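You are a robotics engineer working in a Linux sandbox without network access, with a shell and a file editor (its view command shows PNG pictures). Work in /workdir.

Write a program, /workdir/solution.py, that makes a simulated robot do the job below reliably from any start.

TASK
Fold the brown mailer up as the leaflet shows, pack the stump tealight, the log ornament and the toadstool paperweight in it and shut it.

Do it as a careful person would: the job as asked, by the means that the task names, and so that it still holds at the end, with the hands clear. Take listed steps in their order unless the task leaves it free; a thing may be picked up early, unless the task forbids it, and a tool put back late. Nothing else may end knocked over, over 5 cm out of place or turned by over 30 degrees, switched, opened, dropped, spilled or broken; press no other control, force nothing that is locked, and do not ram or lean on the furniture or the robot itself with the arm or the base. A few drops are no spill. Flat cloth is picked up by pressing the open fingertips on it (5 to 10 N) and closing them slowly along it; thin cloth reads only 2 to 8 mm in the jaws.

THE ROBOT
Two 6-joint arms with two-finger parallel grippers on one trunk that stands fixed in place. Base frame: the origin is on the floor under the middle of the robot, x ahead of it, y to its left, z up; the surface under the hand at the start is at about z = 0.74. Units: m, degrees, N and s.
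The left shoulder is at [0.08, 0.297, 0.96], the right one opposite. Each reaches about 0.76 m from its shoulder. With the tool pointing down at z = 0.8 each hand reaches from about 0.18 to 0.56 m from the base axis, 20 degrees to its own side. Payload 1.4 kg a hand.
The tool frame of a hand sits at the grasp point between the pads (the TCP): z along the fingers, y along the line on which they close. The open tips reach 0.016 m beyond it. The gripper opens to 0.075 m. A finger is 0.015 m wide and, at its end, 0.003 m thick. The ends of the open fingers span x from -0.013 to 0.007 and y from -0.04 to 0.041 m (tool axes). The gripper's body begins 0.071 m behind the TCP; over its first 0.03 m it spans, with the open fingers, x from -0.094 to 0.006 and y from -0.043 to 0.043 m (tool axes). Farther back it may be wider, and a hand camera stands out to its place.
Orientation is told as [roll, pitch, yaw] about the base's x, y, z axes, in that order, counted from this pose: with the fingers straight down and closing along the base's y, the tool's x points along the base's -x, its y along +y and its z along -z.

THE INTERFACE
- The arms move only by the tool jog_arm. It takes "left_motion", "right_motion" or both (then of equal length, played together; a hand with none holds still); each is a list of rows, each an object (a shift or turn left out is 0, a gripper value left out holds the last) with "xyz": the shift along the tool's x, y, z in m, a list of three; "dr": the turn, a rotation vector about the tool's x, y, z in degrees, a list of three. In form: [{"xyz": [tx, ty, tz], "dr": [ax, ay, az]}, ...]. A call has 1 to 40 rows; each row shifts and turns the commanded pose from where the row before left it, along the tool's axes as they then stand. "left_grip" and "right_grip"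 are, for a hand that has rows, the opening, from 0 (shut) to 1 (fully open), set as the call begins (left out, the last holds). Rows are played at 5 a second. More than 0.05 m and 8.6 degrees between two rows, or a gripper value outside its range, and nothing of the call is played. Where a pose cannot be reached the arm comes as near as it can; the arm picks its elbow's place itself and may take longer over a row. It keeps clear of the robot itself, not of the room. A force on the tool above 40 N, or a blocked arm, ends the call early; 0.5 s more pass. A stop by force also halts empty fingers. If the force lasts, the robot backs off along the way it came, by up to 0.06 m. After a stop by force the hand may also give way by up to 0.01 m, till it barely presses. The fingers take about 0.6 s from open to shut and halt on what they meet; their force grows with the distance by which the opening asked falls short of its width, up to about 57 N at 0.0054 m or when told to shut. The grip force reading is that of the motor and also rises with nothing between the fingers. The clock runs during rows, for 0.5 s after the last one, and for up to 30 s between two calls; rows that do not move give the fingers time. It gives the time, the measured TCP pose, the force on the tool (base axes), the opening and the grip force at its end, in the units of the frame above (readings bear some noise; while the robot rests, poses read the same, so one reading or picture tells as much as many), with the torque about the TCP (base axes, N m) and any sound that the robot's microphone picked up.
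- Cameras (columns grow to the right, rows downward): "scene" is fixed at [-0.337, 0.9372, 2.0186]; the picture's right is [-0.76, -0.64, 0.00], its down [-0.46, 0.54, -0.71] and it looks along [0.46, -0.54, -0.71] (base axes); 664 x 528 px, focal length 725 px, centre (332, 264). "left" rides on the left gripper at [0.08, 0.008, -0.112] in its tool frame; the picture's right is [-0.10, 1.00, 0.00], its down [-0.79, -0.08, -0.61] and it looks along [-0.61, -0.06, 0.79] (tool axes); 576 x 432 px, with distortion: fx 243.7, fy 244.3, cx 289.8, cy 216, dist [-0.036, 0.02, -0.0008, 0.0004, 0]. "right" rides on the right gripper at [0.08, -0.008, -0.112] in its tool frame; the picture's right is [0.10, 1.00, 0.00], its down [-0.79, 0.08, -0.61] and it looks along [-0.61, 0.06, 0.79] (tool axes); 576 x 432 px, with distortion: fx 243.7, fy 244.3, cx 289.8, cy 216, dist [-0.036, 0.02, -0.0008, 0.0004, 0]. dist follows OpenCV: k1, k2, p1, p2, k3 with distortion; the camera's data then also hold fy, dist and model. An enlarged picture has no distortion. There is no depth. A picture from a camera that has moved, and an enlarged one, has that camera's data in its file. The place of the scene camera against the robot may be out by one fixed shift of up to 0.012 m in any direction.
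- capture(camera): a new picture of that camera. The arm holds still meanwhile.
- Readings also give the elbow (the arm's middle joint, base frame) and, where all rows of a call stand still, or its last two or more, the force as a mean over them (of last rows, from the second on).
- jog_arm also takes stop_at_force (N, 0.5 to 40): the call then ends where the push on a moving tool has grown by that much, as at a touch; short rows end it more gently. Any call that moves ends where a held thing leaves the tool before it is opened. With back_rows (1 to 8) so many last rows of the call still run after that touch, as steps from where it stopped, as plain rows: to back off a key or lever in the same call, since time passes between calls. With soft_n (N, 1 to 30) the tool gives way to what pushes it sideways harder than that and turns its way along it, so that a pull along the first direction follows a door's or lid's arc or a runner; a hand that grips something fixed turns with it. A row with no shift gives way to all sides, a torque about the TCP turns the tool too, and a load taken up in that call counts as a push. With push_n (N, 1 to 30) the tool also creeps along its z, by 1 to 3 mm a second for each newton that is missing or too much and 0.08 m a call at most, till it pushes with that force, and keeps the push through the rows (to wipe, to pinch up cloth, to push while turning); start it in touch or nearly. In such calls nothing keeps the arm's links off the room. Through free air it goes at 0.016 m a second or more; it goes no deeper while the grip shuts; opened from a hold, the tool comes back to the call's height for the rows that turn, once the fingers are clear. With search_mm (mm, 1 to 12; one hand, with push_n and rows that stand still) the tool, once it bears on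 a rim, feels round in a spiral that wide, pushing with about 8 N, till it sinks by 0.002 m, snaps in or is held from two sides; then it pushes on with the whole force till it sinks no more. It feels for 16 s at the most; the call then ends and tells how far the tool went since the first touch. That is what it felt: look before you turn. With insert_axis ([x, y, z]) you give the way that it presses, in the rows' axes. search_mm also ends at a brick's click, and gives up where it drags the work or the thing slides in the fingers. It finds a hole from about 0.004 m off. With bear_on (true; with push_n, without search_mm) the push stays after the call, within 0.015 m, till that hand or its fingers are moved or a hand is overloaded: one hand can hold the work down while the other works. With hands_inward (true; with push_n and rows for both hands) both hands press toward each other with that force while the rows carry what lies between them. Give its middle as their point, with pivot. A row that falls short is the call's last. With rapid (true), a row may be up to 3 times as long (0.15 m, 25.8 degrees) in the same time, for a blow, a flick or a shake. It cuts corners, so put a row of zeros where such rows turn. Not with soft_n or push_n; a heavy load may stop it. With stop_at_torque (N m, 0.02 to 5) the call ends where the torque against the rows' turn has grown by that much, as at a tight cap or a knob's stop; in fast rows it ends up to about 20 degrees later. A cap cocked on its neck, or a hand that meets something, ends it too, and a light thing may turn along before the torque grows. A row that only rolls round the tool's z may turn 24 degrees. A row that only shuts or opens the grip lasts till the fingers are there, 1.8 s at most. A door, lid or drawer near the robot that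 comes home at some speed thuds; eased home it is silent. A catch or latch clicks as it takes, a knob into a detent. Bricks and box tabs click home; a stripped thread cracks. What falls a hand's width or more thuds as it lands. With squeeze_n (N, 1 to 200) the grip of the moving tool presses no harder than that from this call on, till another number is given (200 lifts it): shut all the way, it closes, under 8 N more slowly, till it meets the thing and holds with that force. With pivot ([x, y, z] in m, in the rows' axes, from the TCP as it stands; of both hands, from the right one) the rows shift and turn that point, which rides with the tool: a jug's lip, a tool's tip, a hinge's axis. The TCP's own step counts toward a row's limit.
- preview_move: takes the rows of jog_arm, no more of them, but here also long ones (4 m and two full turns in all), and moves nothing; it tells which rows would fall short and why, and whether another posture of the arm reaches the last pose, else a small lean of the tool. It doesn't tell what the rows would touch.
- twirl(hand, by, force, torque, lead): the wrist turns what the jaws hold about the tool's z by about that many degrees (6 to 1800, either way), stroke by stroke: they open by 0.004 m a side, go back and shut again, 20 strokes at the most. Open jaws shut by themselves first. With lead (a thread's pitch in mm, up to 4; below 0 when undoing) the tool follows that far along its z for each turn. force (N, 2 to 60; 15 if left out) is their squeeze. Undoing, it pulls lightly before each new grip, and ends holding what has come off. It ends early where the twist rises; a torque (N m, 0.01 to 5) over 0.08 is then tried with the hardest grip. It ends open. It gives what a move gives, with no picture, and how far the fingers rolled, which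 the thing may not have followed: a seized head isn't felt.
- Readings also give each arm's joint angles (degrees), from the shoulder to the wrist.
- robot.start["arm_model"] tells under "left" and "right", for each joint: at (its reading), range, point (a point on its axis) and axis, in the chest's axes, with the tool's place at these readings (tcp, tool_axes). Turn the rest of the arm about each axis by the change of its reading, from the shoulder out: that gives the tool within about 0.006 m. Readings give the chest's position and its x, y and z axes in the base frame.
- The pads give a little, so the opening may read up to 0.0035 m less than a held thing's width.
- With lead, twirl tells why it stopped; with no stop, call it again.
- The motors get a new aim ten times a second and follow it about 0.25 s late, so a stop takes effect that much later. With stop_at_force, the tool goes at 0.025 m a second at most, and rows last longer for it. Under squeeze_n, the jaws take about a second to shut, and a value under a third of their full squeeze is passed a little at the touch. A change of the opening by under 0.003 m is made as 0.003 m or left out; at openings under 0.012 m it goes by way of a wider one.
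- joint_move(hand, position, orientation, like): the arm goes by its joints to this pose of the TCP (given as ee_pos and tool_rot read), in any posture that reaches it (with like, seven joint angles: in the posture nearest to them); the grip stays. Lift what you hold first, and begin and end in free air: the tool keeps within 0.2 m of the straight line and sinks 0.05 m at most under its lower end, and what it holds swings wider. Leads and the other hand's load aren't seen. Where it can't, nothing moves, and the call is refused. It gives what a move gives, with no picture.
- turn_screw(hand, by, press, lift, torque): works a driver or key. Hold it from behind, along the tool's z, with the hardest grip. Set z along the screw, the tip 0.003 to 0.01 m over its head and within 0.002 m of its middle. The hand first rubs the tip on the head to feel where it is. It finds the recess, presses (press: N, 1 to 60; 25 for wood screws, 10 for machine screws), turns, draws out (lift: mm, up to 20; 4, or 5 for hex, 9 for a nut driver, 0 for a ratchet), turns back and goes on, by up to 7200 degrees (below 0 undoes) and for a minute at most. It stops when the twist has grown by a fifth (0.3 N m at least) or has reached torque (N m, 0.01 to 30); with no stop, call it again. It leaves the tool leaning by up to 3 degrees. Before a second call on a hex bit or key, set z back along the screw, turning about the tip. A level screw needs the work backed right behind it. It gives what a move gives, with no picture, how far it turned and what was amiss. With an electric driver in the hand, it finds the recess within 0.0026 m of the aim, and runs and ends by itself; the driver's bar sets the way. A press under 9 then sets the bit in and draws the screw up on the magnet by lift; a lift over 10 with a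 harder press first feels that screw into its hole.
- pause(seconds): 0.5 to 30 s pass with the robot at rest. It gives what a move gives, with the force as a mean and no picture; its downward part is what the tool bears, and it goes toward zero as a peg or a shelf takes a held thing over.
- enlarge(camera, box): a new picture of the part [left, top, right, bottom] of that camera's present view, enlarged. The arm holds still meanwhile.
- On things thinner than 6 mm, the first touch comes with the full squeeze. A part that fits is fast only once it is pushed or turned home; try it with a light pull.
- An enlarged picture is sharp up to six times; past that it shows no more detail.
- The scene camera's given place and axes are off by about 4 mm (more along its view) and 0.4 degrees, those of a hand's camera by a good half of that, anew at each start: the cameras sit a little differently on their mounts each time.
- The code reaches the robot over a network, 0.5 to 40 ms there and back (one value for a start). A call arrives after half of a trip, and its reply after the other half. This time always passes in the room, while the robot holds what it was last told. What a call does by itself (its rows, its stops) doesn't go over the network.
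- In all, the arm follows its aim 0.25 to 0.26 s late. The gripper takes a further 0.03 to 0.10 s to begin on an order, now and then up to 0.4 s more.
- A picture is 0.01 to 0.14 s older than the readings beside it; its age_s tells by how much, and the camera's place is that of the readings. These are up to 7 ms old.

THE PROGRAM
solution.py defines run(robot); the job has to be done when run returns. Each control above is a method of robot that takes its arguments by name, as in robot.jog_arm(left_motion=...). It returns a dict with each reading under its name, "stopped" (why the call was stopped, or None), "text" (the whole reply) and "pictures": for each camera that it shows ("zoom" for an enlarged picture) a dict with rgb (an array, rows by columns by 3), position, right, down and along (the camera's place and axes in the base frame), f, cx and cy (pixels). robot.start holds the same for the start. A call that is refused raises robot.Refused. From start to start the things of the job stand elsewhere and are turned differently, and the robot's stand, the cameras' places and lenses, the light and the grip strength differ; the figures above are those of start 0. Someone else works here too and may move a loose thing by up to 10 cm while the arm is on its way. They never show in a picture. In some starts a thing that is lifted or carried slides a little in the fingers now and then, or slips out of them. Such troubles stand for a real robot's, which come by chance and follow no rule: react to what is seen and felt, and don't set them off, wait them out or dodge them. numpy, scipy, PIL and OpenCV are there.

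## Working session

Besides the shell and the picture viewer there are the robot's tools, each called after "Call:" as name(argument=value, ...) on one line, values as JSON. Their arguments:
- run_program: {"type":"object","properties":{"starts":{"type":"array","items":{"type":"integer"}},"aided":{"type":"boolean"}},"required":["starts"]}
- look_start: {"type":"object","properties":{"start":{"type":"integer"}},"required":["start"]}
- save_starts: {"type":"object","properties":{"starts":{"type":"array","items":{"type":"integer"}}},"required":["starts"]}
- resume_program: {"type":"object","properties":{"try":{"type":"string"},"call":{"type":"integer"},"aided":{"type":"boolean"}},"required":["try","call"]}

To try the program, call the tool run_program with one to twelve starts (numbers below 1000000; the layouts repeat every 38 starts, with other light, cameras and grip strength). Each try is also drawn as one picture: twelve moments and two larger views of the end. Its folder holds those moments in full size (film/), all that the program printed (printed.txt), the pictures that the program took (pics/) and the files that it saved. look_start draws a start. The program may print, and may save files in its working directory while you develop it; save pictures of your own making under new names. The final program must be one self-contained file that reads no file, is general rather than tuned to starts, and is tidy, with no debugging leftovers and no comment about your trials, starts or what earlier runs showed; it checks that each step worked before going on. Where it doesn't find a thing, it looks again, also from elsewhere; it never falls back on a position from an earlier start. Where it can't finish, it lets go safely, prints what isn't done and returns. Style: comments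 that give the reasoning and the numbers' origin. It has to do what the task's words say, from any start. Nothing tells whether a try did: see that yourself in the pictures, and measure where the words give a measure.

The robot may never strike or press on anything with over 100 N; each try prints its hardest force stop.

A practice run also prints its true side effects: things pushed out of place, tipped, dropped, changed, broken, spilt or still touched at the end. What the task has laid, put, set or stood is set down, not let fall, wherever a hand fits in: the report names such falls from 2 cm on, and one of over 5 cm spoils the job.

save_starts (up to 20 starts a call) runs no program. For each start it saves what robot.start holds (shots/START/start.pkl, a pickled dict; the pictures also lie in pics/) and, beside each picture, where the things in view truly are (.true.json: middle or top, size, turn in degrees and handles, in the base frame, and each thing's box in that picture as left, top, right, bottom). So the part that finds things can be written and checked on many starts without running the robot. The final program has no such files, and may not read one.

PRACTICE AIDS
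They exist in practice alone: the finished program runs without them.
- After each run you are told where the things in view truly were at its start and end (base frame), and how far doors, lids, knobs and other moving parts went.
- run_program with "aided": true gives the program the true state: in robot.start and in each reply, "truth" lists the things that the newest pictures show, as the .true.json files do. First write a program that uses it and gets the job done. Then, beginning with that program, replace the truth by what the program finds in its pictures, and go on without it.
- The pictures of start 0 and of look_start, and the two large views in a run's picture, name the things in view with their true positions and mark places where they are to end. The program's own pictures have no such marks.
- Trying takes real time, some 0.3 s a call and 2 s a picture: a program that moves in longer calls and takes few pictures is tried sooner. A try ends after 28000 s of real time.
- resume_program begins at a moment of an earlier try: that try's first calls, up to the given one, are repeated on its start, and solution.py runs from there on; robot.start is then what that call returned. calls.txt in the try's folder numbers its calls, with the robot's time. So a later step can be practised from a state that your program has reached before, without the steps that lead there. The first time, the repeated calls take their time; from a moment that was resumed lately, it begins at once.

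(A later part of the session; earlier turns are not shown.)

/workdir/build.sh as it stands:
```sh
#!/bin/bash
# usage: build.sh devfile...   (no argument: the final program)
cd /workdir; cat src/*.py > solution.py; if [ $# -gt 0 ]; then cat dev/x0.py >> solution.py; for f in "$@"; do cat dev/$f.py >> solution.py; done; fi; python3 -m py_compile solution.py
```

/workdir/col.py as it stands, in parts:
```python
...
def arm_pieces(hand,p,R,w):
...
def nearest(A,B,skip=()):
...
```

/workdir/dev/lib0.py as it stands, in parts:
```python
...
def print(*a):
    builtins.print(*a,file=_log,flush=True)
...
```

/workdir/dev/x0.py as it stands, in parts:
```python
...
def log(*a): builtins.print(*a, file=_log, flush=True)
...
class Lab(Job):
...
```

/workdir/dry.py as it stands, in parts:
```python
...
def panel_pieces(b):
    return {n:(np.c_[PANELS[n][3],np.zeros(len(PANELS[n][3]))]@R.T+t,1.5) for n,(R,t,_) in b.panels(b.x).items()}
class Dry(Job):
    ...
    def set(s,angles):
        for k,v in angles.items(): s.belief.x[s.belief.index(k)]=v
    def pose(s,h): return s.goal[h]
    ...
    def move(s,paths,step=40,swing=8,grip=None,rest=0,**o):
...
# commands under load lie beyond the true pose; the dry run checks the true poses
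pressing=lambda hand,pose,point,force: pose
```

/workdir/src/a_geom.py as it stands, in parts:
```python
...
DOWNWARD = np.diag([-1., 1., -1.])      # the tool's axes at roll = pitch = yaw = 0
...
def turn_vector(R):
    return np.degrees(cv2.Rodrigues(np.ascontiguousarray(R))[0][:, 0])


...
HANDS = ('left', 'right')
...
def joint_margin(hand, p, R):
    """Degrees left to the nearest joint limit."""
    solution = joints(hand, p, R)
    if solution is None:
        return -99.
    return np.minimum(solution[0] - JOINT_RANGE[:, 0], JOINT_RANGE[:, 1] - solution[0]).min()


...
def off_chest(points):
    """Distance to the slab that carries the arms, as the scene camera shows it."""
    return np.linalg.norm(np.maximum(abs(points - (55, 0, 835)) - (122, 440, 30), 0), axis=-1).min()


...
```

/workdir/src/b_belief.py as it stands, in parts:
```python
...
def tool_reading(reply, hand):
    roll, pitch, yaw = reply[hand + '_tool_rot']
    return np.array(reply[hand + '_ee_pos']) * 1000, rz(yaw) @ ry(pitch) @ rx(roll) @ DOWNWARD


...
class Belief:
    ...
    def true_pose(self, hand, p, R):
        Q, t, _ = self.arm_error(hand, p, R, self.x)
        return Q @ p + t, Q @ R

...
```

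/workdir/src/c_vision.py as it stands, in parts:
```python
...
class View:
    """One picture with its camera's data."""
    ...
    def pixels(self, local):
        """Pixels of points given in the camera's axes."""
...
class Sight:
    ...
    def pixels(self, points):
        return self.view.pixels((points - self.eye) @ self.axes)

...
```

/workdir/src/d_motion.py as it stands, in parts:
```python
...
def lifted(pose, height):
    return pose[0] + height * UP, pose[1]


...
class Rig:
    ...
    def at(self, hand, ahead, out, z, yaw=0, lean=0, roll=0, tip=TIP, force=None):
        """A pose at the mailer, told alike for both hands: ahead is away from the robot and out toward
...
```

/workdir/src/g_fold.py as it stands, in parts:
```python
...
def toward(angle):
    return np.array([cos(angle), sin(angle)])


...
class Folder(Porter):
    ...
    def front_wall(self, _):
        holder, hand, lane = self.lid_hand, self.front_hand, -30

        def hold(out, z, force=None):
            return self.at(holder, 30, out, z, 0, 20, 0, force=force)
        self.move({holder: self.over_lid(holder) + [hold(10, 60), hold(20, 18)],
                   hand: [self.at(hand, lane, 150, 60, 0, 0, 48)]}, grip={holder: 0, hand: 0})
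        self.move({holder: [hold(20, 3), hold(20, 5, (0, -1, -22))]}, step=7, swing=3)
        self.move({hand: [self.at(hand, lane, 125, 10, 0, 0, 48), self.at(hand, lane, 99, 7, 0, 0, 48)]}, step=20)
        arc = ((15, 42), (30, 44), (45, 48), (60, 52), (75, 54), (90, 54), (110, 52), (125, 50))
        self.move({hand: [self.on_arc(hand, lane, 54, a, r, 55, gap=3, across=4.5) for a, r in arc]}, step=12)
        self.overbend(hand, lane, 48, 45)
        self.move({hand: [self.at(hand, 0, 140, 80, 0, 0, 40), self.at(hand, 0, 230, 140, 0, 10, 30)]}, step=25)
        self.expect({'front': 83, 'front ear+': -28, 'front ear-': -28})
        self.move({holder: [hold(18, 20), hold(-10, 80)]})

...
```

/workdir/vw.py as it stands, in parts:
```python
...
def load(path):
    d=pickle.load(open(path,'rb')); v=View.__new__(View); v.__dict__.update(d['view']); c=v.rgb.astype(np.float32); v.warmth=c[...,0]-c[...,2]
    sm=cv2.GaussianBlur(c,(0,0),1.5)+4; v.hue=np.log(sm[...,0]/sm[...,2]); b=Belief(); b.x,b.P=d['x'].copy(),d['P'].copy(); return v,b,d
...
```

```bash
cd /workdir; cat > t2.py <<'E'
exec(open('dry.py').read().replace("pressing=lambda hand,pose,point,force: pose",""))
s=Dry(370,-35,0,{'back':88,'front':21}); s.lid_hand,s.front_hand='left','right'
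res=[]
for ah,lane in ((30,-30),(45,-45),(60,-30),(-30,30),(-30,55),(-15,60),(0,70)):
  for out in (12,20):
    for lean in (0,10,20,30):
      for yaw in (-25,0,25):
        t=s.at('left',ah,out,5,yaw,lean,0); A=arm_pieces('left',*t,0); c=nearest(A,panel_pieces(s.belief),skip=('tip+','tip-'))[0]
        ch=min(off_chest(v)-r for k,(v,r) in A.items() if k not in('upper','fore'))
        if c<-6 or ch<10: continue
        H=[A,arm_pieces('left',*s.at('left',ah,out,5,yaw,lean,0,force=(0,-1,-22)),0)]
        for pl in (-12,0,12):
          for py in (-20,0,20):
            o=[]
            for a,f in ((125,4.5),(145,10),(162,18)):
                o_,z=(54,1.5)+48*toward(a)+3*toward(a-90)
                B=arm_pieces('right',*s.at('right',lane,o_,z,py,pl,55,force=(0,*(f*toward(a+90)))),0); o.append(nearest(H[1],B)[0])
                B=arm_pieces('right',*s.at('right',lane,o_,z,py,pl,55),0); o.append(nearest(H[0],B)[0])
            ch2=min(off_chest(v)-r for k,(v,r) in B.items() if k not in('upper','fore'))
            if ch2>10: res.append((round(min(o[::2])),round(min(o[1::2])),ah,lane,out,lean,yaw,pl,py,round(c),round(ch),round(ch2)))
res.sort(reverse=True)
for r in res[:25]: print(r)
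print([r for r in res if r[2:9]==(30,-30,20,20,0,0,0)])
E
time python3 t2.py
```

```text
Traceback (most recent call last):
  File "/workdir/t2.py", line 17, in <module>
    B=arm_pieces('right',*s.at('right',lane,o_,z,py,pl,55,force=(0,*(f*toward(a+90)))),0); o.append(nearest(H[1],B)[0])
  File "<string>", line 22, in arm_pieces
TypeError: cannot unpack non-iterable NoneType object

real	0m6.537s
user	0m6.680s
sys	0m0.056s
```

```bash
cd /workdir; python3 - <<'E'
t=open('t2.py').read()
t=t.replace("                B=arm_pieces('right',*s.at('right',lane,o_,z,py,pl,55,force","                if joint_margin('right',*s.at('right',lane,o_,z,py,pl,55,force=(0,*(f*toward(a+90)))))<3: o+=[-9,-9]; continue\n                B=arm_pieces('right',*s.at('right',lane,o_,z,py,pl,55,force")
open('t2.py','w').write(t)
E
time python3 t2.py
```

```text
(62, 65, -15, 60, 20, 30, -25, 0, 20, -2, 24, 193)
(62, 65, -15, 60, 20, 30, -25, -12, 0, -2, 24, 179)
(61, 58, -15, 60, 20, 30, -25, 12, 20, -2, 24, 161)
(60, 56, -15, 60, 20, 30, -25, 0, 0, -2, 24, 148)
(59, 61, 0, 70, 20, 30, -25, 0, 20, -4, 39, 203)
(59, 61, 0, 70, 20, 30, -25, -12, 0, -4, 39, 189)
(59, 50, -15, 60, 20, 30, -25, -12, -20, -2, 24, 137)
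(58, 56, 0, 70, 20, 30, -25, 12, 20, -4, 39, 171)
(58, 45, -15, 60, 20, 30, -25, 12, 0, -2, 24, 121)
(57, 59, -15, 60, 12, 30, -25, 0, 20, -2, 24, 193)
(57, 54, 0, 70, 20, 30, -25, 0, 0, -4, 39, 158)
(56, 60, -15, 60, 12, 30, -25, -12, 0, -2, 24, 179)
(56, 49, 0, 70, 20, 30, -25, -12, -20, -4, 39, 147)
(56, 28, -15, 60, 20, 30, -25, 0, -20, -2, 24, 112)
(55, 52, -15, 60, 12, 30, -25, 12, 20, -2, 24, 161)
(55, 43, 0, 70, 20, 30, -25, 12, 0, -4, 39, 131)
(54, 50, -15, 60, 12, 30, -25, 0, 0, -2, 24, 148)
(53, 57, 0, 70, 12, 30, -25, -12, 0, -2, 39, 189)
(53, 56, 0, 70, 12, 30, -25, 0, 20, -2, 39, 203)
(53, 52, 60, -30, 12, 0, 25, 0, -20, -4, 158, 22)
(53, 43, -15, 60, 12, 30, -25, -12, -20, -2, 24, 137)
(53, 30, 0, 70, 20, 30, -25, 0, -20, -4, 39, 122)
(52, 49, 0, 70, 12, 30, -25, 12, 20, -2, 39, 171)
(51, 47, 0, 70, 12, 30, -25, 0, 0, -2, 39, 158)
(51, 39, -15, 60, 12, 30, -25, 12, 0, -2, 24, 121)
[]
real	0m9.810s
user	0m9.895s
sys	0m0.087s
```

```bash
cd /workdir; cat > t2.py <<'E'
exec(open('dry.py').read().replace("pressing=lambda hand,pose,point,force: pose",""))
s=Dry(370,-35,0,{'back':88,'front':21}); s.lid_hand,s.front_hand='left','right'
Ps=[]
for f,e in((90,0),(110,0),(125,0),(148,-30),(157,-60)):
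    s.set({'front':f,'front ear+':e,'front ear-':e}); Ps.append(panel_pieces(s.belief))
for ah,lane in ((-15,60),(0,70)):
  for out in (20,26):
    for lean in (15,22,30):
      for yaw in (-25,-12):
        t=s.at('left',ah,out,5,yaw,lean,0); A=arm_pieces('left',*t,0); c=nearest(A,{k:v for k,v in Ps[0].items() if 'front' not in k},skip=('tip+','tip-'))
        c2=min(nearest(A,{k:v for k,v in P.items() if 'front' in k}) for P in Ps)
        ch=min(off_chest(v)-r for k,(v,r) in A.items() if k not in('upper','fore'))
        H=[A,arm_pieces('left',*s.at('left',ah,out,5,yaw,lean,0,force=(0,-1,-22)),0)]; r=[]
        for pl,py in ((0,0),(0,15)):
            o=[]
            for a,f in ((125,4.5),(145,10),(162,18)):
                o_,z=(54,1.5)+48*toward(a)+3*toward(a-90)
                q=s.at('right',lane,o_,z,py,pl,52,force=(0,*(f*toward(a+90)))); jm=joint_margin('right',*q)
                o.append(nearest(H[1],arm_pieces('right',*q,0))[0])
                o.append(nearest(H[0],arm_pieces('right',*s.at('right',lane,o_,z,py,pl,52),0))[0])
            r.append((round(min(o[::2])),round(min(o[1::2])),round(jm)))
        print(ah,lane,out,lean,yaw,'lid %.0f %s/%s'%c,'front %.0f %s/%s'%c2,round(ch),r)
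E
time python3 t2.py
```

```text
-15 60 20 15 -25 lid -22 j5/tuck front 6 tip-/front 45 [(54, 50, 47), (56, 55, 45)]
-15 60 20 15 -12 lid -23 j5/tuck front 7 tip-/front 40 [(42, 40, 47), (44, 43, 45)]
-15 60 20 22 -25 lid -14 j5/tuck front 4 tip-/front 34 [(56, 50, 47), (58, 55, 45)]
-15 60 20 22 -12 lid -19 j5/tuck front 6 tip-/front 28 [(50, 42, 47), (52, 46, 45)]
-15 60 20 30 -25 lid -2 j5/tuck front 2 tip-/front 24 [(60, 52, 47), (61, 58, 45)]
-15 60 20 30 -12 lid -9 j5/lid front 5 tip-/front 17 [(62, 48, 47), (65, 54, 45)]
-15 60 26 15 -25 lid -27 j5/tuck front 11 tip-/front 45 [(59, 56, 47), (61, 60, 45)]
-15 60 26 15 -12 lid -28 j5/tuck front 13 tip-/front 40 [(48, 46, 47), (49, 49, 45)]
-15 60 26 22 -25 lid -19 j5/tuck front 10 tip-/front 34 [(62, 56, 47), (63, 61, 45)]
-15 60 26 22 -12 lid -25 j5/tuck front 12 tip-/front 28 [(55, 48, 47), (57, 51, 45)]
-15 60 26 30 -25 lid -7 j5/tuck front 7 tip-/front 24 [(64, 57, 47), (66, 63, 45)]
-15 60 26 30 -12 lid -13 j5/lid front 10 tip-/front 17 [(66, 52, 47), (68, 58, 45)]
0 70 20 15 -25 lid -21 j5/tuck front 6 tip-/front 60 [(51, 48, 47), (53, 53, 44)]
0 70 20 15 -12 lid -22 j5/tuck front 7 tip-/front 55 [(40, 39, 47), (41, 42, 44)]
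0 70 20 22 -25 lid -13 j5/tuck front 4 tip-/front 49 [(54, 48, 47), (55, 53, 44)]
0 70 20 22 -12 lid -18 j5/tuck front 6 tip-/front 43 [(48, 41, 47), (49, 44, 44)]
0 70 20 30 -25 lid -4 j5/tuck front 2 tip-/front 39 [(57, 50, 47), (58, 56, 44)]
0 70 20 30 -12 lid -14 j5/tuck front 5 tip-/front 32 [(58, 45, 47), (61, 51, 44)]
0 70 26 15 -25 lid -27 j5/tuck front 11 tip-/front 60 [(56, 53, 47), (58, 58, 44)]
0 70 26 15 -12 lid -28 j5/tuck front 13 tip-/front 55 [(46, 45, 47), (47, 47, 44)]
0 70 26 22 -25 lid -19 j5/tuck front 10 tip-/front 49 [(60, 53, 47), (61, 58, 44)]
0 70 26 22 -12 lid -24 j5/tuck front 12 tip-/front 43 [(53, 46, 47), (54, 50, 44)]
0 70 26 30 -25 lid -9 j5/tuck front 7 tip-/front 39 [(61, 55, 47), (63, 60, 44)]
0 70 26 30 -12 lid -20 j5/tuck front 10 tip-/front 32 [(63, 50, 47), (65, 55, 44)]
real	0m2.860s
user	0m2.:00s
sys	0m0.051s
```

```bash
cd /workdir; python3 - <<'E'
exec(open('col.py').read().split("from scipy.optimize")[0])
import json,glob
for f in ('b_belief','c_vision'): exec(open(f'src/{f}.py').read())
S=pickle.load(open('shots/22/start.pkl','rb')); v=View('left',S['pictures']['left'],S); p,R=v.tool
im=cv2.resize((255*np.clip(v.rgb/255.*2.2,0,1)**.7).astype(np.uint8)[...,::-1],None,fx=2,fy=2,interpolation=cv2.INTER_CUBIC)
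for (x,z),c in {(6,-71):(0,0,255),(-94,-71):(0,255,0),(6,-101):(255,0,0),(-44,-71):(0,255,255)}.items():
    P=np.array([[x,y,z] for y in np.linspace(-43,43,15)])@R.T+p
    for u in v.pixels((P-v.position)@v.axes): cv2.circle(im,(int(2*u[0]+.5),int(2*u[1]+.5)),2,c,-1)
cv2.imwrite('v/a.png',im[300:])
E
ls runs/054_start22/pics | sed -n '1,200p' | tr '\n' ' ' | cut -c1-1500
```

```text
000_left.json 000_left.png 000_right.json 000_right.png 000_scene.json 000_scene.png 002_scene.json 002_scene.png 003_zoom.json 003_zoom.png 005_left.json 005_left.png 006_right.json 006_right.png 009_left.json 009_left.png 010_right.json 010_right.png 012_left.json 012_left.png 013_right.json 013_right.png 015_left.json 015_left.png 016_right.json 016_right.png 019_left.json 019_left.png 020_right.json 020_right.png 022_left.json 022_left.png 023_right.json 023_right.png 025_scene.json 025_scene.png 026_left.json 026_left.png 027_right.json 027_right.png 029_scene.json 029_scene.png 030_left.json 030_left.png 031_right.json 031_right.png 033_scene.json 033_scene.png 034_left.json 034_left.png 035_right.json 035_right.png 037_scene.json 037_scene.png 038_left.json 038_left.png 039_right.json 039_right.png 041_zoom.json 041_zoom.png 042_left.json 042_left.png 043_right.json 043_right.png 046_left.json 046_left.png 062_zoom.json 062_zoom.png 063_left.json 063_left.png 064_right.json 064_right.png 067_left.json 067_left.png 082_zoom.json 082_zoom.png 083_left.json 083_left.png 084_right.json 084_right.png 093_zoom.json 093_zoom.png 094_left.json 094_left.png 095_right.json 095_right.png 104_zoom.json 104_zoom.png 105_left.json 105_left.png 106_right.json 106_right.png 115_zoom.json 115_zoom.png 116_left.json 116_left.png 117_right.json 117_right.png 125_zoom.json 125_zoom.png 126_left.json 126_left.png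 127_right.json 127_right.png 131_zoom.json 131_zoom.png 132_left.json 132_lef
```

View /workdir/v/a.png

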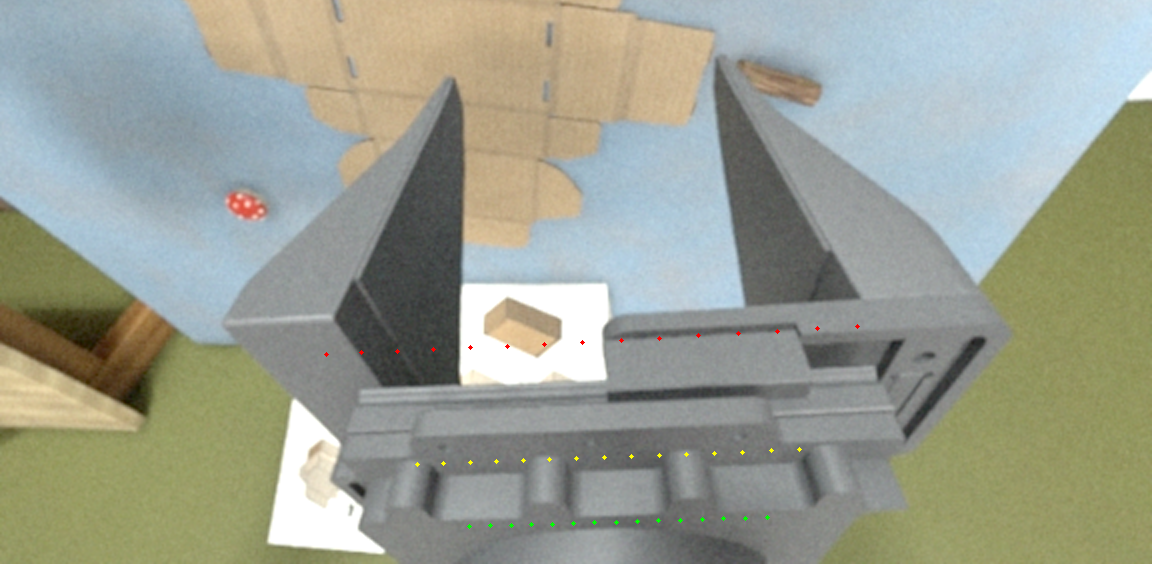

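```bash
cd /workdir; awk '/MARK outer_walls/{f=1} /MARK inner_walls/{f=0} f' runs/054_start22/log.txt | grep -v 'base_held\|stand_by'| sed 's/fe[+-]:[0-9-]* //g; s/be[+-]:[0-9-]* //g' | cut -c1-170; awk '/MARK outer_walls/{f=1} /MARK inner_walls/{f=0} f' runs/054_start26/log.txt | grep 'raise_side'| sed 's/fe[+-]:[0-9-]* //g; s/be[+-]:[0-9-]* //g' | cut -c1-170; grep -B1 -A14 'PARK log' runs/054_start22/log.txt | cut -c1-170
```

```text
MARK outer_walls 206 316s
TRY fold the outer walls up 0 206
  326s catch_edge:209 L (0,212,16)>(1,213,17) F(4,0,-1) w24.8 | F:69 B:64 (409,2,-90,0)
  327s catch_edge:210 L (-2,213,0)>(-1,213,7) F(1,-2,-4) w24.8 | F:69 B:64 (409,2,-90,0)
  330s catch_edge:211 L (-4,160,16)>(-1,202,7) F(1,-9,-2) w25.5 | F:69 B:64 (409,2,-90,0)
  332s raise_side:212 L (0,142,68)>(-1,157,66) F(0,-2,-1) w25.2 | F:69 B:64 t-:17 i-:63 (409,2,-90,0)
  334s raise_side:213 L (0,239,91)>(1,239,88) F(0,0,0) w24.8 | F:69 B:64 t-:4 i-:28 (409,2,-90,0)
SEE 214  0.56 0.53 (422,4,-90) moved (0,0,0) i-=25/28 | err 
  337s raise_side:216 L (0,200,10)>(-1,201,6) F(-3,-1,1) w0.0 | F:69 B:64 t-:4 i-:28 (409,2,-90,0)
  340s raise_side:217 L (-3,64,97)>(-4,65,96) F(0,-1,0) w0.0 | F:69 B:64 o-:4 t-:3 (409,2,-90,0)
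  343s raise_side:218 L (-20,225,140)>(-21,225,137) F(3,1,0) w0.0 | F:69 B:64 i-:28 (409,2,-90,0)
SEE 222  0.60 0.44 0.52 (422,4,-90) moved (0,0,0) o-=3/4 i-=23/28 | err 
TRY fold the outer walls up 1 224
  361s raise_side:227 L (0,200,10)>(-2,200,7) F(-3,-1,3) w0.0 | F:69 B:64 o-:4 t-:3 i-:28 (409,2,-90,0)
  364s raise_side:228 L (-3,64,97)>(0,65,99) F(0,0,-3) w0.0 | F:69 B:64 o-:73 t-:15 i-:60 (409,2,-90,0)
  368s raise_side:229 L (-20,225,140)>(-22,226,137) F(0,-1,1) w0.0 | F:69 B:64 t-:5 i-:31 (409,2,-90,0)
SEE 233  0.57 0.44 0.54 (422,3,-90) moved (0,0,0) o-=32/33 i-=31/31 | err 
TRY fold the outer walls up 0 235
  384s catch_edge:238 R (0,212,16)>(0,212,17) F(-3,-1,1) w24.8 | F:69 B:64 o-:33 t-:5 i-:31 (409,2,-90,0)
  386s catch_edge:239 R (-2,213,0)>(-3,213,5) F(0,-1,-3) w24.8 | F:69 B:64 o-:33 t-:5 i-:31 (409,2,-90,0)
  388s catch_edge:240 R (-3,161,17)>(-2,200,6) F(0,-9,-1) w25.5 | F:69 B:64 o-:33 t-:5 (409,2,-90,0)
  390s raise_side:241 R (0,142,68)>(-4,148,66) F(0,0,0) w24.8 | F:69 B:64 t+:3 i+:19 o-:33 t-:5 (409,2,-90,0)
  392s raise_side:242 R (0,239,91)>(-2,240,88) F(-1,0,1) w24.8 | F:69 B:64 t+:3 i+:19 o-:33 t-:5 i-:31 (409,2,-90,0)
SEE 243  0.46 0.56 (422,3,-90) moved (0,0,0) i+=17/19 | err 
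  395s raise_side:245 R (0,200,10)>(-1,202,7) F(-2,-2,2) w0.0 | F:69 B:64 t+:3 i+:19 o-:33 t-:5 i-:31 (409,2,-90,0)
  398s raise_side:246 R (-3,64,97)>(-1,68,98) F(0,-2,-1) w0.0 | F:69 B:64 o+:89 t+:12 i+:32 o-:33 t-:5 (409,2,-90,0)
  402s raise_side:247 R (-20,225,140)>(-21,226,138) F(-2,0,1) w0.0 | F:69 B:64 t+:6 i+:20 o-:33 t-:5 i-:31 (409,2,-90,0)
SEE 251  0.50 0.35 0.43 (422,4,-90) moved (0,1,0) o+=39/41 i+=30/20 | err i+:10
  304s raise_side:196 L (0,142,68)>(-1,156,65) F(4,-3,-2) w25.1 | F:68 B:61 t-:18 i-:61 (423,7,-90,0)
  306s raise_side:197 L (0,239,91)>(-2,238,87) F(2,0,0) w25.1 | F:68 B:61 t-:4 i-:28 (423,7,-90,0)
  309s raise_side:200 L (0,200,10)>(-3,202,5) F(-2,-1,1) w0.0 | F:68 B:61 t-:4 i-:28 (423,7,-90,0)
  312s raise_side:201 L (-3,64,97)>(0,65,98) F(1,-2,-1) w0.0 | F:68 B:61 o-:72 t-:16 i-:62 (423,7,-90,0)
  316s raise_side:202 L (-20,225,140)>(-20,224,137) F(-2,0,0) w0.0 | F:68 B:61 t-:6 i-:31 (423,7,-90,0)
  337s raise_side:214 R (0,142,68)>(-5,146,66) F(-1,-1,0) w25.1 | F:68 B:61 t+:2 i+:19 o-:32 t-:6 (423,7,-90,0)
  339s raise_side:215 R (0,239,91)>(-3,238,88) F(0,0,0) w25.1 | F:68 B:61 t+:2 i+:19 o-:32 t-:6 i-:31 (423,7,-90,0)
  342s raise_side:218 R (0,200,10)>(-2,201,9) F(0,-3,0) w0.0 | F:68 B:61 t+:4 i+:20 o-:32 t-:6 i-:31 (423,7,-90,0)
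  345s raise_side:219 R (-3,64,97)>(-3,65,98) F(1,-2,-2) w0.0 | F:68 B:61 o+:90 t+:12 i+:33 o-:32 t-:6 (423,7,-90,0)
  349s raise_side:220 R (-20,225,140)>(-22,224,138) F(3,0,1) w0.0 | F:68 B:61 t+:6 i+:21 o-:32 t-:6 i-:31 (423,7,-90,0)
SEE 39  0.74 0.59 0.72 (418,5,-101) moved (-1,0,0)  | err 
PARK log ornament (458,278,69)
  35s travel:42 L (-14,274,67)>(-14,273,70) F(0,1,0) w45.5 |  (407,4,-101,0)
  36s take:44 L (-13,278,26)>(-11,278,29) F(0,0,-1) w45.5 |  (407,4,-101,0) s(324,222,750,47,0) l(447,277,750,-112,0) t(598,-297,750,-25,0)
  37s take:45 L (-13,278,26)>(-13,277,27) F(-1,0,0) w45.5 |  (407,4,-101,0) s(324,222,750,47,0) l(447,277,750,-112,0) t(598,-297,750,-25,0)
  38s take:46 L (-13,278,2)>(-13,278,3) F(0,0,-1) w45.5 |  (407,4,-101,0) s(324,222,750,47,0) l(447,277,750,-112,0) t(598,-297,750,-25,0)
  42s take:47 L (-13,278,2)>(-14,278,2) F(0,0,-1) w20.6 |  (407,4,-101,0) s(324,222,750,47,0) l(445,277,750,-111,0) t(598,-297,750,-25,0)
  42s park:48 L (-13,278,14)>(-17,277,6) F(-1,1,1) w20.6 |  (407,4,-101,0) s(324,222,750,47,0) l(442,278,753,-111,1) t(598,-297,750,-25,0)
  44s park:49 L (-64,327,14)>(-67,328,8) F(-2,1,1) w20.6 |  (407,4,-101,0) s(324,222,750,47,0) l(404,336,756,-111,1) t(598,-297,750,-25,0)
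  44s set_down:50 L (-64,327,8)>(-65,329,7) F(1,2,-1) w20.6 |  (407,4,-101,0) s(324,222,750,47,0) l(406,336,755,-111,0) t(598,-297,750,-25,0)
  45s set_down:51 L (-64,327,8)>(-64,327,7) F(-1,-1,1) w20.6 |  (407,4,-101,0) s(324,222,750,47,0) l(406,336,755,-111,0) t(598,-297,750,-25,0)
  46s set_down:52 L (-64,327,0)>(-65,327,2) F(0,0,-3) w20.6 |  (407,4,-101,0) s(324,222,750,47,0) l(406,336,750,-111,0) t(598,-297,750,-25,0)
  48s set_down:53 L (-64,327,0)>(-74,328,3) F(2,-1,-5) w44.4 |  (407,4,-101,0) s(324,222,750,47,0) l(406,336,750,-111,0) t(598,-297,750,-25,0)
  49s set_down:54 L (-64,327,87)>(-65,329,82) F(1,0,1) w44.4 |  (407,4,-101,0) s(324,222,750,47,0) l(406,336,750,-111,0) t(598,-297,750,-25,0)
  53s stand_by:55 L (-88,237,150)>(-89,237,146) F(2,0,1) w44.4 R (10,253,150)>(10,255,150) F(1,0,0) w0.0 |  (407,4,-101,0)
SEE 56  0.74 0.60 0.72 (418,5,-101) moved (0,0,0)  | err 
```

```bash
cd /workdir; for s in 22 26; do awk '/MARK all_ears/{f=1} /MARK outer_walls/{f=0} f' runs/054_start$s/log.txt | grep  ' ear:' | cut -c1-170; done
```

```text
  252s ear:177 L (89,124,21)>(90,125,24) F(2,0,-1) w0.0 | F:85 B:78 fe+:-34 be+:-18 be-:-18 (407,3,-90,0)
  256s ear:178 L (13,95,26)>(14,97,22) F(-3,0,2) w0.0 | F:85 B:77 fe+:-34 be+:-18 fe-:-34 be-:86 (407,3,-90,0)
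  258s ear:179 L (52,52,31)>(49,51,30) F(3,-1,-1) w0.0 | F:85 B:72 fe+:-34 be+:-18 be-:168 (408,3,-90,0)
  261s ear:180 L (16,141,81)>(16,140,79) F(-1,1,2) w0.0 | F:85 B:72 fe+:-34 be+:-18 fe-:-34 be-:86 (408,3,-90,0)
  263s ear:181 L (-110,105,23)>(-115,108,23) F(2,-3,-5) w0.0 | F:83 B:72 fe+:-34 be+:-18 fe-:-34 (408,3,-90,0)
  266s ear:182 L (-15,97,23)>(-17,100,17) F(-1,-2,0) w0.0 | F:87 B:72 fe+:-34 be+:-18 fe-:82 be-:86 (408,3,-90,0)
  269s ear:183 L (-55,51,16)>(-44,53,18) F(-2,-1,-2) w0.0 | F:79 B:72 fe+:-34 be+:-18 fe-:171 be-:86 (408,3,-90,0)
  272s ear:184 L (-15,141,78)>(-16,141,77) F(-2,0,1) w0.0 | F:79 B:72 fe+:-34 be+:-18 fe-:89 be-:86 (408,3,-90,0)
  290s ear:193 R (91,122,16)>(94,122,20) F(-3,-1,1) w0.0 | F:79 B:72 be+:-18 fe-:89 be-:86 (408,3,-90,0)
  293s ear:194 R (16,95,30)>(17,97,26) F(-1,0,1) w0.0 | F:79 B:75 fe+:-34 be+:84 fe-:89 be-:86 (408,3,-90,0)
  295s ear:195 R (53,53,30)>(50,55,28) F(2,-2,-2) w0.0 | F:79 B:64 be+:158 fe-:89 be-:86 (408,3,-90,0)
  298s ear:196 R (18,141,85)>(17,140,84) F(-2,0,1) w0.0 | F:79 B:64 fe+:-34 be+:80 fe-:89 be-:86 (408,2,-90,0)
  300s ear:197 R (-111,103,17)>(-114,105,21) F(2,-7,-7) w0.0 | F:79 B:64 fe+:-35 fe-:89 be-:86 (408,3,-90,0)
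  304s ear:198 R (-17,97,28)>(-18,99,22) F(-1,-1,1) w0.0 | F:89 B:64 fe+:77 be+:80 fe-:89 be-:86 (408,3,-90,0)
  306s ear:199 R (-58,52,17)>(-46,52,21) F(-2,-1,0) w0.0 | F:69 B:64 fe+:172 be+:80 fe-:89 be-:86 (408,3,-90,0)
  309s ear:200 R (-16,141,81)>(-16,139,81) F(-1,0,0) w0.0 | F:69 B:64 fe+:90 be+:80 fe-:89 be-:86 (408,3,-90,0)
  225s ear:161 L (96,116,17)>(97,117,21) F(-2,0,0) w0.0 | F:84 B:75 fe+:-29 be+:-10 be-:-10 (422,8,-90,0)
  228s ear:162 L (14,95,28)>(13,99,21) F(-1,-1,1) w0.0 | F:84 B:68 fe+:-29 be+:-10 fe-:-29 be-:78 (422,8,-90,0)
  231s ear:163 L (53,52,30)>(47,54,27) F(3,-2,-1) w0.0 | F:84 B:62 fe+:-29 be+:-10 fe-:-29 be-:159 (422,8,-90,0)
  234s ear:164 L (17,141,83)>(15,139,80) F(-2,0,0) w0.0 | F:84 B:62 fe+:-29 be+:-10 fe-:-29 be-:81 (422,8,-90,0)
  236s ear:165 L (-109,109,20)>(-112,110,21) F(1,-4,-1) w0.0 | F:83 B:62 fe+:-29 be+:-10 fe-:-29 (422,8,-90,0)
  239s ear:166 L (-16,97,25)>(-19,100,19) F(-3,-2,2) w0.0 | F:84 B:62 fe+:-29 be+:-10 fe-:77 be-:81 (422,8,-90,0)
  241s ear:167 L (-56,51,17)>(-46,52,19) F(-3,-1,0) w0.0 | F:78 B:62 fe+:-29 be+:-10 fe-:172 be-:81 (422,8,-90,0)
  245s ear:168 L (-15,141,78)>(-16,141,76) F(-2,1,0) w0.0 | F:78 B:62 fe+:-29 be+:-10 fe-:89 be-:81 (422,8,-90,0)
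  262s ear:177 R (86,127,13)>(88,130,17) F(3,1,-1) w0.0 | F:78 B:62 be+:-10 fe-:89 be-:81 (422,7,-90,0)
  265s ear:178 R (21,94,36)>(19,97,30) F(-2,0,0) w0.0 | F:78 B:70 fe+:-29 be+:85 fe-:89 be-:81 (422,7,-90,0)
  267s ear:179 R (54,54,28)>(49,55,26) F(2,-2,-2) w0.0 | F:78 B:61 be+:157 fe-:89 be-:81 (422,7,-90,0)
  270s ear:180 R (23,141,91)>(20,140,89) F(-3,1,2) w0.0 | F:78 B:61 be+:80 fe-:89 be-:81 (422,7,-90,0)
  272s ear:181 R (-110,109,14)>(-114,111,17) F(3,-7,-8) w0.0 | F:78 B:61 fe+:-30 fe-:89 be-:81 (422,8,-90,0)
  276s ear:182 R (-18,97,29)>(-22,100,24) F(-1,-1,0) w0.0 | F:89 B:61 fe+:77 be+:80 fe-:89 be-:81 (422,8,-90,0)
  278s ear:183 R (-59,52,17)>(-50,52,22) F(-1,-1,0) w0.0 | F:68 B:61 fe+:172 be+:80 fe-:89 be-:81 (422,7,-90,0)
  281s ear:184 R (-17,141,83)>(-19,138,82) F(0,0,-1) w0.0 | F:68 B:61 fe+:89 be+:80 fe-:89 be-:81 (423,7,-90,0)
```

```bash
cd /workdir; cat > dev/e1.py <<'E'
def run(robot):
    s = Lab(robot); L, R = HANDS
    def rpy(Q):
        M = Q @ DOWNWARD
        return np.degrees([np.arctan2(M[2, 1], M[2, 2]), -np.arcsin(M[2, 0]), np.arctan2(M[1, 0], M[0, 0])]).tolist()
    def show(tag):
        o = [tag, '%.1fs' % s.reply['time']]
        for h in HANDS:
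            p, Q = tool_reading(s.reply, h); c, C = s.command[h]
            o += [h[0], (p - c).round(1), turn_vector(Q @ C.T).round(1), 'F', s.reply[h + '_contact_force'], s.reply[h + '_moment']]
        log(*o)
    def jm(h, pose):
        try:
            s.reply = s.robot.joint_move(hand=h, position=(pose[0] / 1000).tolist(), orientation=rpy(pose[1])); s.command[h] = pose; s.goal[h] = s.belief.true_pose(h, *pose)
        except s.robot.Refused as e: log('REFUSED', e)
    s.belief.x[s.belief.at['mailer']] = 407, 4, -90
    free = {h: [s.at(h, -40, 200, 150, 50, 10)] for h in HANDS}
    s.move(free, grip={L: 0, R: 0}); show('free')
    for h in HANDS: jm(h, s.command[h]); show('jm same')
    s.move({h: [s.at(h, 0, 150, 20, 0, 20, 30)] for h in HANDS}); show('low')
    s.move({h: [s.at(h, 0, 150, 3, 0, 20, 30), s.at(h, 0, 150, 3, 0, 20, 30, force=(0, -3, -20))] for h in HANDS}, step=7, swing=3); show('pressed')
    for h in HANDS: jm(h, tool_reading(s.reply, h)); show('jm reading')
    s.move(free); show('free')
    s.move({h: [s.at(h, 0, 150, 20, 0, 20, 30)] for h in HANDS}); show('low')
    s.move({h: [s.at(h, 0, 150, 3, 0, 20, 30), s.at(h, 0, 150, 3, 0, 20, 30, force=(0, -3, -20))] for h in HANDS}, step=7, swing=3); show('pressed')
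    keep = s.command[L], s.goal[L]
    try: s.move({R: [s.at(R, 0, 150, 3, 0, 20, 30, force=(0, -5, -60))]}, step=10, swing=3)
    except Missed: log('missed')
    show('stopped')
    s.move({R: [lifted(s.goal[R], 80)]}); show('R up')
    s.move({L: [s.at(L, 0, 150, 3, 0, 20, 30)]}, step=15); s.move(free); show('free')
    for h in HANDS: jm(h, s.command[h]); show('jm same')
E
./build.sh e1
```

```text
(no output)
```

Call:
run_program(starts=[22], aided=true)

```text
start 22: the program ran to its end; ended at 29 s after 16 calls; force stops 0; side effects: none; picture: runs/055_start22/film.png
truly, at the start (base frame, m): brown mailer middle [0.407, 0.004, 0.741], turned -101.0 degrees; stump tealight middle [0.324, 0.222, 0.75], turned 47.0 degrees; brown mailer inside top [0.411, 0.003, 0.743], turned -101.0 degrees; log ornament middle [0.447, 0.277, 0.75], turned -112.0 degrees; toadstool paperweight middle [0.598, -0.297, 0.75], turned -25.0 degrees; brown mailer left front ear middle [0.348, 0.131, 0.741], turned to -0.0 degrees (shut 90.0, open 0.0); brown mailer right front ear middle [0.304, -0.092, 0.741], turned to -0.0 degrees (shut 90.0, open 0.0); brown mailer front wall middle [0.325, 0.02, 0.741], turned to 0.0 degrees (shut 90.0, open 0.0); brown mailer left outer wall middle [0.43, 0.125, 0.741], turned to -0.0 degrees (shut 90.0, open 0.0); brown mailer left wall top middle [0.437, 0.157, 0.741], turned to 0.0 degrees (shut 90.0, open 0.0); brown mailer left inner wall middle [0.443, 0.189, 0.741], turned to 0.0 degrees (shut 90.0, open 0.0); brown mailer right outer wall middle [0.383, -0.117, 0.741], turned to -0.0 degrees (shut 90.0, open 0.0); brown mailer right wall top middle [0.377, -0.149, 0.741], turned to 0.0 degrees (shut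 90.0, open 0.0); brown mailer right inner wall middle [0.371, -0.181, 0.741], turned to 0.0 degrees (shut 90.0, open 0.0); brown mailer left back ear middle [0.509, 0.1, 0.741], turned to 0.0 degrees (shut 90.0, open 0.0); brown mailer right back ear middle [0.466, -0.123, 0.741], turned to 0.0 degrees (shut 90.0, open 0.0)
truly, at the end (base frame, m): brown mailer middle [0.374, -0.007, 0.742], turned -111.0 degrees; stump tealight middle [0.324, 0.222, 0.75], turned 47.0 degrees; brown mailer inside top [0.378, -0.009, 0.743], turned -111.0 degrees; log ornament middle [0.447, 0.277, 0.75], turned -112.0 degrees; toadstool paperweight middle [0.598, -0.297, 0.75], turned -25.0 degrees; brown mailer right inner wall middle [0.307, -0.183, 0.742], turned to 0.1 degrees (shut 90.0, open 0.0); brown mailer right wall top middle [0.319, -0.153, 0.742], turned to -0.1 degrees (shut 90.0, open 0.0); brown mailer right back ear middle [0.411, -0.143, 0.742], turned to 0.0 degrees (shut 90.0, open 0.0); brown mailer left front ear middle [0.338, 0.128, 0.742], turned to 0.1 degrees (shut 90.0, open 0.0); brown mailer right outer wall middle [0.33, -0.122, 0.742], turned to 0.0 degrees (shut 90.0, open 0.0); brown mailer left inner wall middle [0.442, 0.169, 0.742], turned to -0.0 degrees (shut 90.0, open 0.0); brown mailer left wall top middle [0.43, 0.138, 0.742], turned to 1.0 degrees (shut 90.0, open 0.0); brown mailer left outer wall middle [0.418, 0.108, 0.742], turned to 0.0 degrees (shut 90.0, open 0.0); brown mailer right lid wing middle [0.492, -0.163, 0.742], turned to 0.0 degrees (shut 90.0, open 0.0); brown mailer right front ear middle [0.257, -0.084, 0.742], turned to -0.0 degrees (shut 90.0, open 0.0); brown mailer back wall middle [0.453, -0.037, 0.742],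 turned to -0.0 degrees (shut 90.0, open 0.0)
truly, parts that move: brown mailer left front ear turns from 90 (shut) to 0 (open) degrees: -0 at the start, -0 to 0.1 on the way, 0.1 at the end; brown mailer right front ear turns from 90 (shut) to 0 (open) degrees: -0 at the start, -0 to -0 on the way, -0 at the end; brown mailer front wall turns from 90 (shut) to 0 (open) degrees: 0 at the start, 0 to 0.3 on the way, 0.3 at the end; brown mailer left outer wall turns from 90 (shut) to 0 (open) degrees: -0 at the start, -0.1 to -0 on the way, 0 at the end; brown mailer left wall top turns from 90 (shut) to 0 (open) degrees: 0 at the start, 0 to 1.1 on the way, 1 at the end; brown mailer left inner wall turns from 90 (shut) to 0 (open) degrees: 0 at the start, 0 to 0 on the way, -0 at the end; brown mailer right outer wall turns from 90 (shut) to 0 (open) degrees: -0 at the start, -0.2 to -0 on the way, 0 at the end; brown mailer right wall top turns from 90 (shut) to 0 (open) degrees: 0 at the start, -0.2 to 1.8 on the way, -0.1 at the end
```

```bash
cd /workdir; grep -v '^  [0-9]' runs/055*/log.txt | cut -c1-330
```

```text
free 2.2s l [ 0.7 -1.   3.2] [ 0.2 -0.1  0.1] F [1.4, -1.6, -0.1] [0.08, 0.04, 0.03] r [0.7 1.1 3.3] [-0.2 -0.2 -0.1] F [-1.7, -1.3, -0.1] [0.02, -0.03, 0.0]
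jm same 3.0s l [-0.9 -0.4  0.9] [0.3 0.  0.2] F [0.2, -1.3, 0.7] [-0.01, 0.01, 0.03] r [0.7 1.1 3.4] [-0.2 -0.2 -0.1] F [-0.7, 0.5, -0.2] [-0.03, 0.01, 0.0]
jm same 3.7s l [-0.9 -0.4  0.9] [0.3 0.2 0.2] F [-0.1, 0.1, -0.6] [0.06, -0.01, 0.0] r [0.6 0.5 2.6] [-0.2 -0.2 -0.2] F [0.5, 0.2, -0.6] [-0.03, 0.02, 0.02]
low 5.9s l [ 0.6 -0.4  1.7] [ 0.3 -0.2 -0.2] F [0.0, 0.1, 2.3] [0.01, 0.04, -0.05] r [ 0.7 -0.5  1.2] [-0.3 -0.2  0.2] F [-0.9, -0.3, 0.3] [-0.02, 0.08, -0.01]
pressed 9.5s l [ 40.3 -12.7  30.7] [-4.4 -8.   0.5] F [-1.6, 4.2, 16.6] [-0.04, -0.09, 0.03] r [57.6 21.1 43.9] [  7.4 -11.3  -0.3] F [-2.1, -5.0, 21.9] [0.08, -0.07, 0.04]
jm reading 10.3s l [ 1.3 -0.9  1.1] [-0.9 -0.1  0.2] F [-0.9, 0.7, 0.2] [-0.02, -0.05, 0.02] r [57.9 21.1 44.2] [  7.5 -11.5  -0.3] F [-1.9, -3.4, 21.7] [0.04, 0.0, 0.0]
jm reading 11.1s l [ 0.8 -1.4  0.9] [-0.9 -0.1  0.1] F [-1.1, 0.2, 2.8] [-0.01, -0.07, 0.02] r [3.1 1.5 3.4] [ 1.1 -0.6 -0.1] F [1.1, 0.2, 0.7] [-0.01, 0.02, 0.0]
free 13.3s l [-0.4  0.8 -2. ] [-0.2  0.6  0.3] F [-2.6, 0.5, -2.4] [0.01, -0.05, 0.04] r [-1.  -0.4 -2.2] [ 0.   0.4 -0.3] F [-2.2, -0.7, -1.2] [0.06, -0.04, -0.03]
low 15.6s l [ 0.1 -0.5  0.4] [ 0.4 -0.2 -0.2] F [-0.5, -0.2, 1.2] [0.04, 0.0, 0.0] r [0.1 0.7 2.5] [-0.1 -0.3  0.1] F [1.4, 0.5, -0.7] [0.02, 0.05, 0.06]
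pressed 19.2s l [ 39.2 -12.8  30.4] [-4.5 -7.9  0.5] F [-1.2, 6.4, 18.9] [-0.02, -0.1, -0.04] r [56.3 21.3 44.2] [  7.6 -11.4  -0.2] F [-1.0, -4.8, 21.2] [0.1, 0.04, 0.01]
!! #11 jog_arm 16 right hand out of reach, approached as far as the arm can: row 11 (row 11: the arm would meet the robot's body; short by 0.005 m and 1.0 degrees)
missed
stopped 22.0s l [ 39.3 -12.8  30.6] [-4.5 -7.9  0.5] F [-1.9, 5.0, 17.0] [-0.06, -0.07, 0.01] r [0. 0. 0.] [0. 0. 0.] F [2.5, -1.9, 36.5] [0.18, -0.07, -0.05]
R up 22.9s l [ 37.3 -15.3  30.2] [-5.5 -7.6  0.2] F [0.6, 1.8, 12.9] [-0.05, -0.05, 0.01] r [-72.5 -17.1 -68.8] [-12.3  19.4   1.6] F [2.9, 2.4, 7.0] [0.15, -0.25, -0.04]
free 27.1s l [-0.3 -0.1 -3.1] [-0.   0.6  0.2] F [2.0, -0.5, -0.5] [0.04, -0.02, 0.04] r [-65.5  -7.9 -66.7] [-18.8  26.    2.5] F [0.8, 1.4, -0.4] [0.01, -0.05, -0.02]
jm same 27.8s l [-0.4  0.  -1.8] [-0.1  0.2  0.2] F [0.6, 0.0, 0.2] [0.01, -0.03, 0.02] r [-65.8  -7.  -66.7] [-18.9  26.    2.7] F [-1.2, 0.0, -0.2] [0.02, -0.01, 0.03]
jm same 28.8s l [-0.4 -0.3 -1.9] [-0.1  0.2  0.2] F [0.3, 0.3, -0.7] [0.02, -0.03, 0.01] r [1.7 1.1 0.8] [ 0.1 -0.3 -0.1] F [3.3, 1.7, -0.4] [-0.04, 0.04, 0.01]
```

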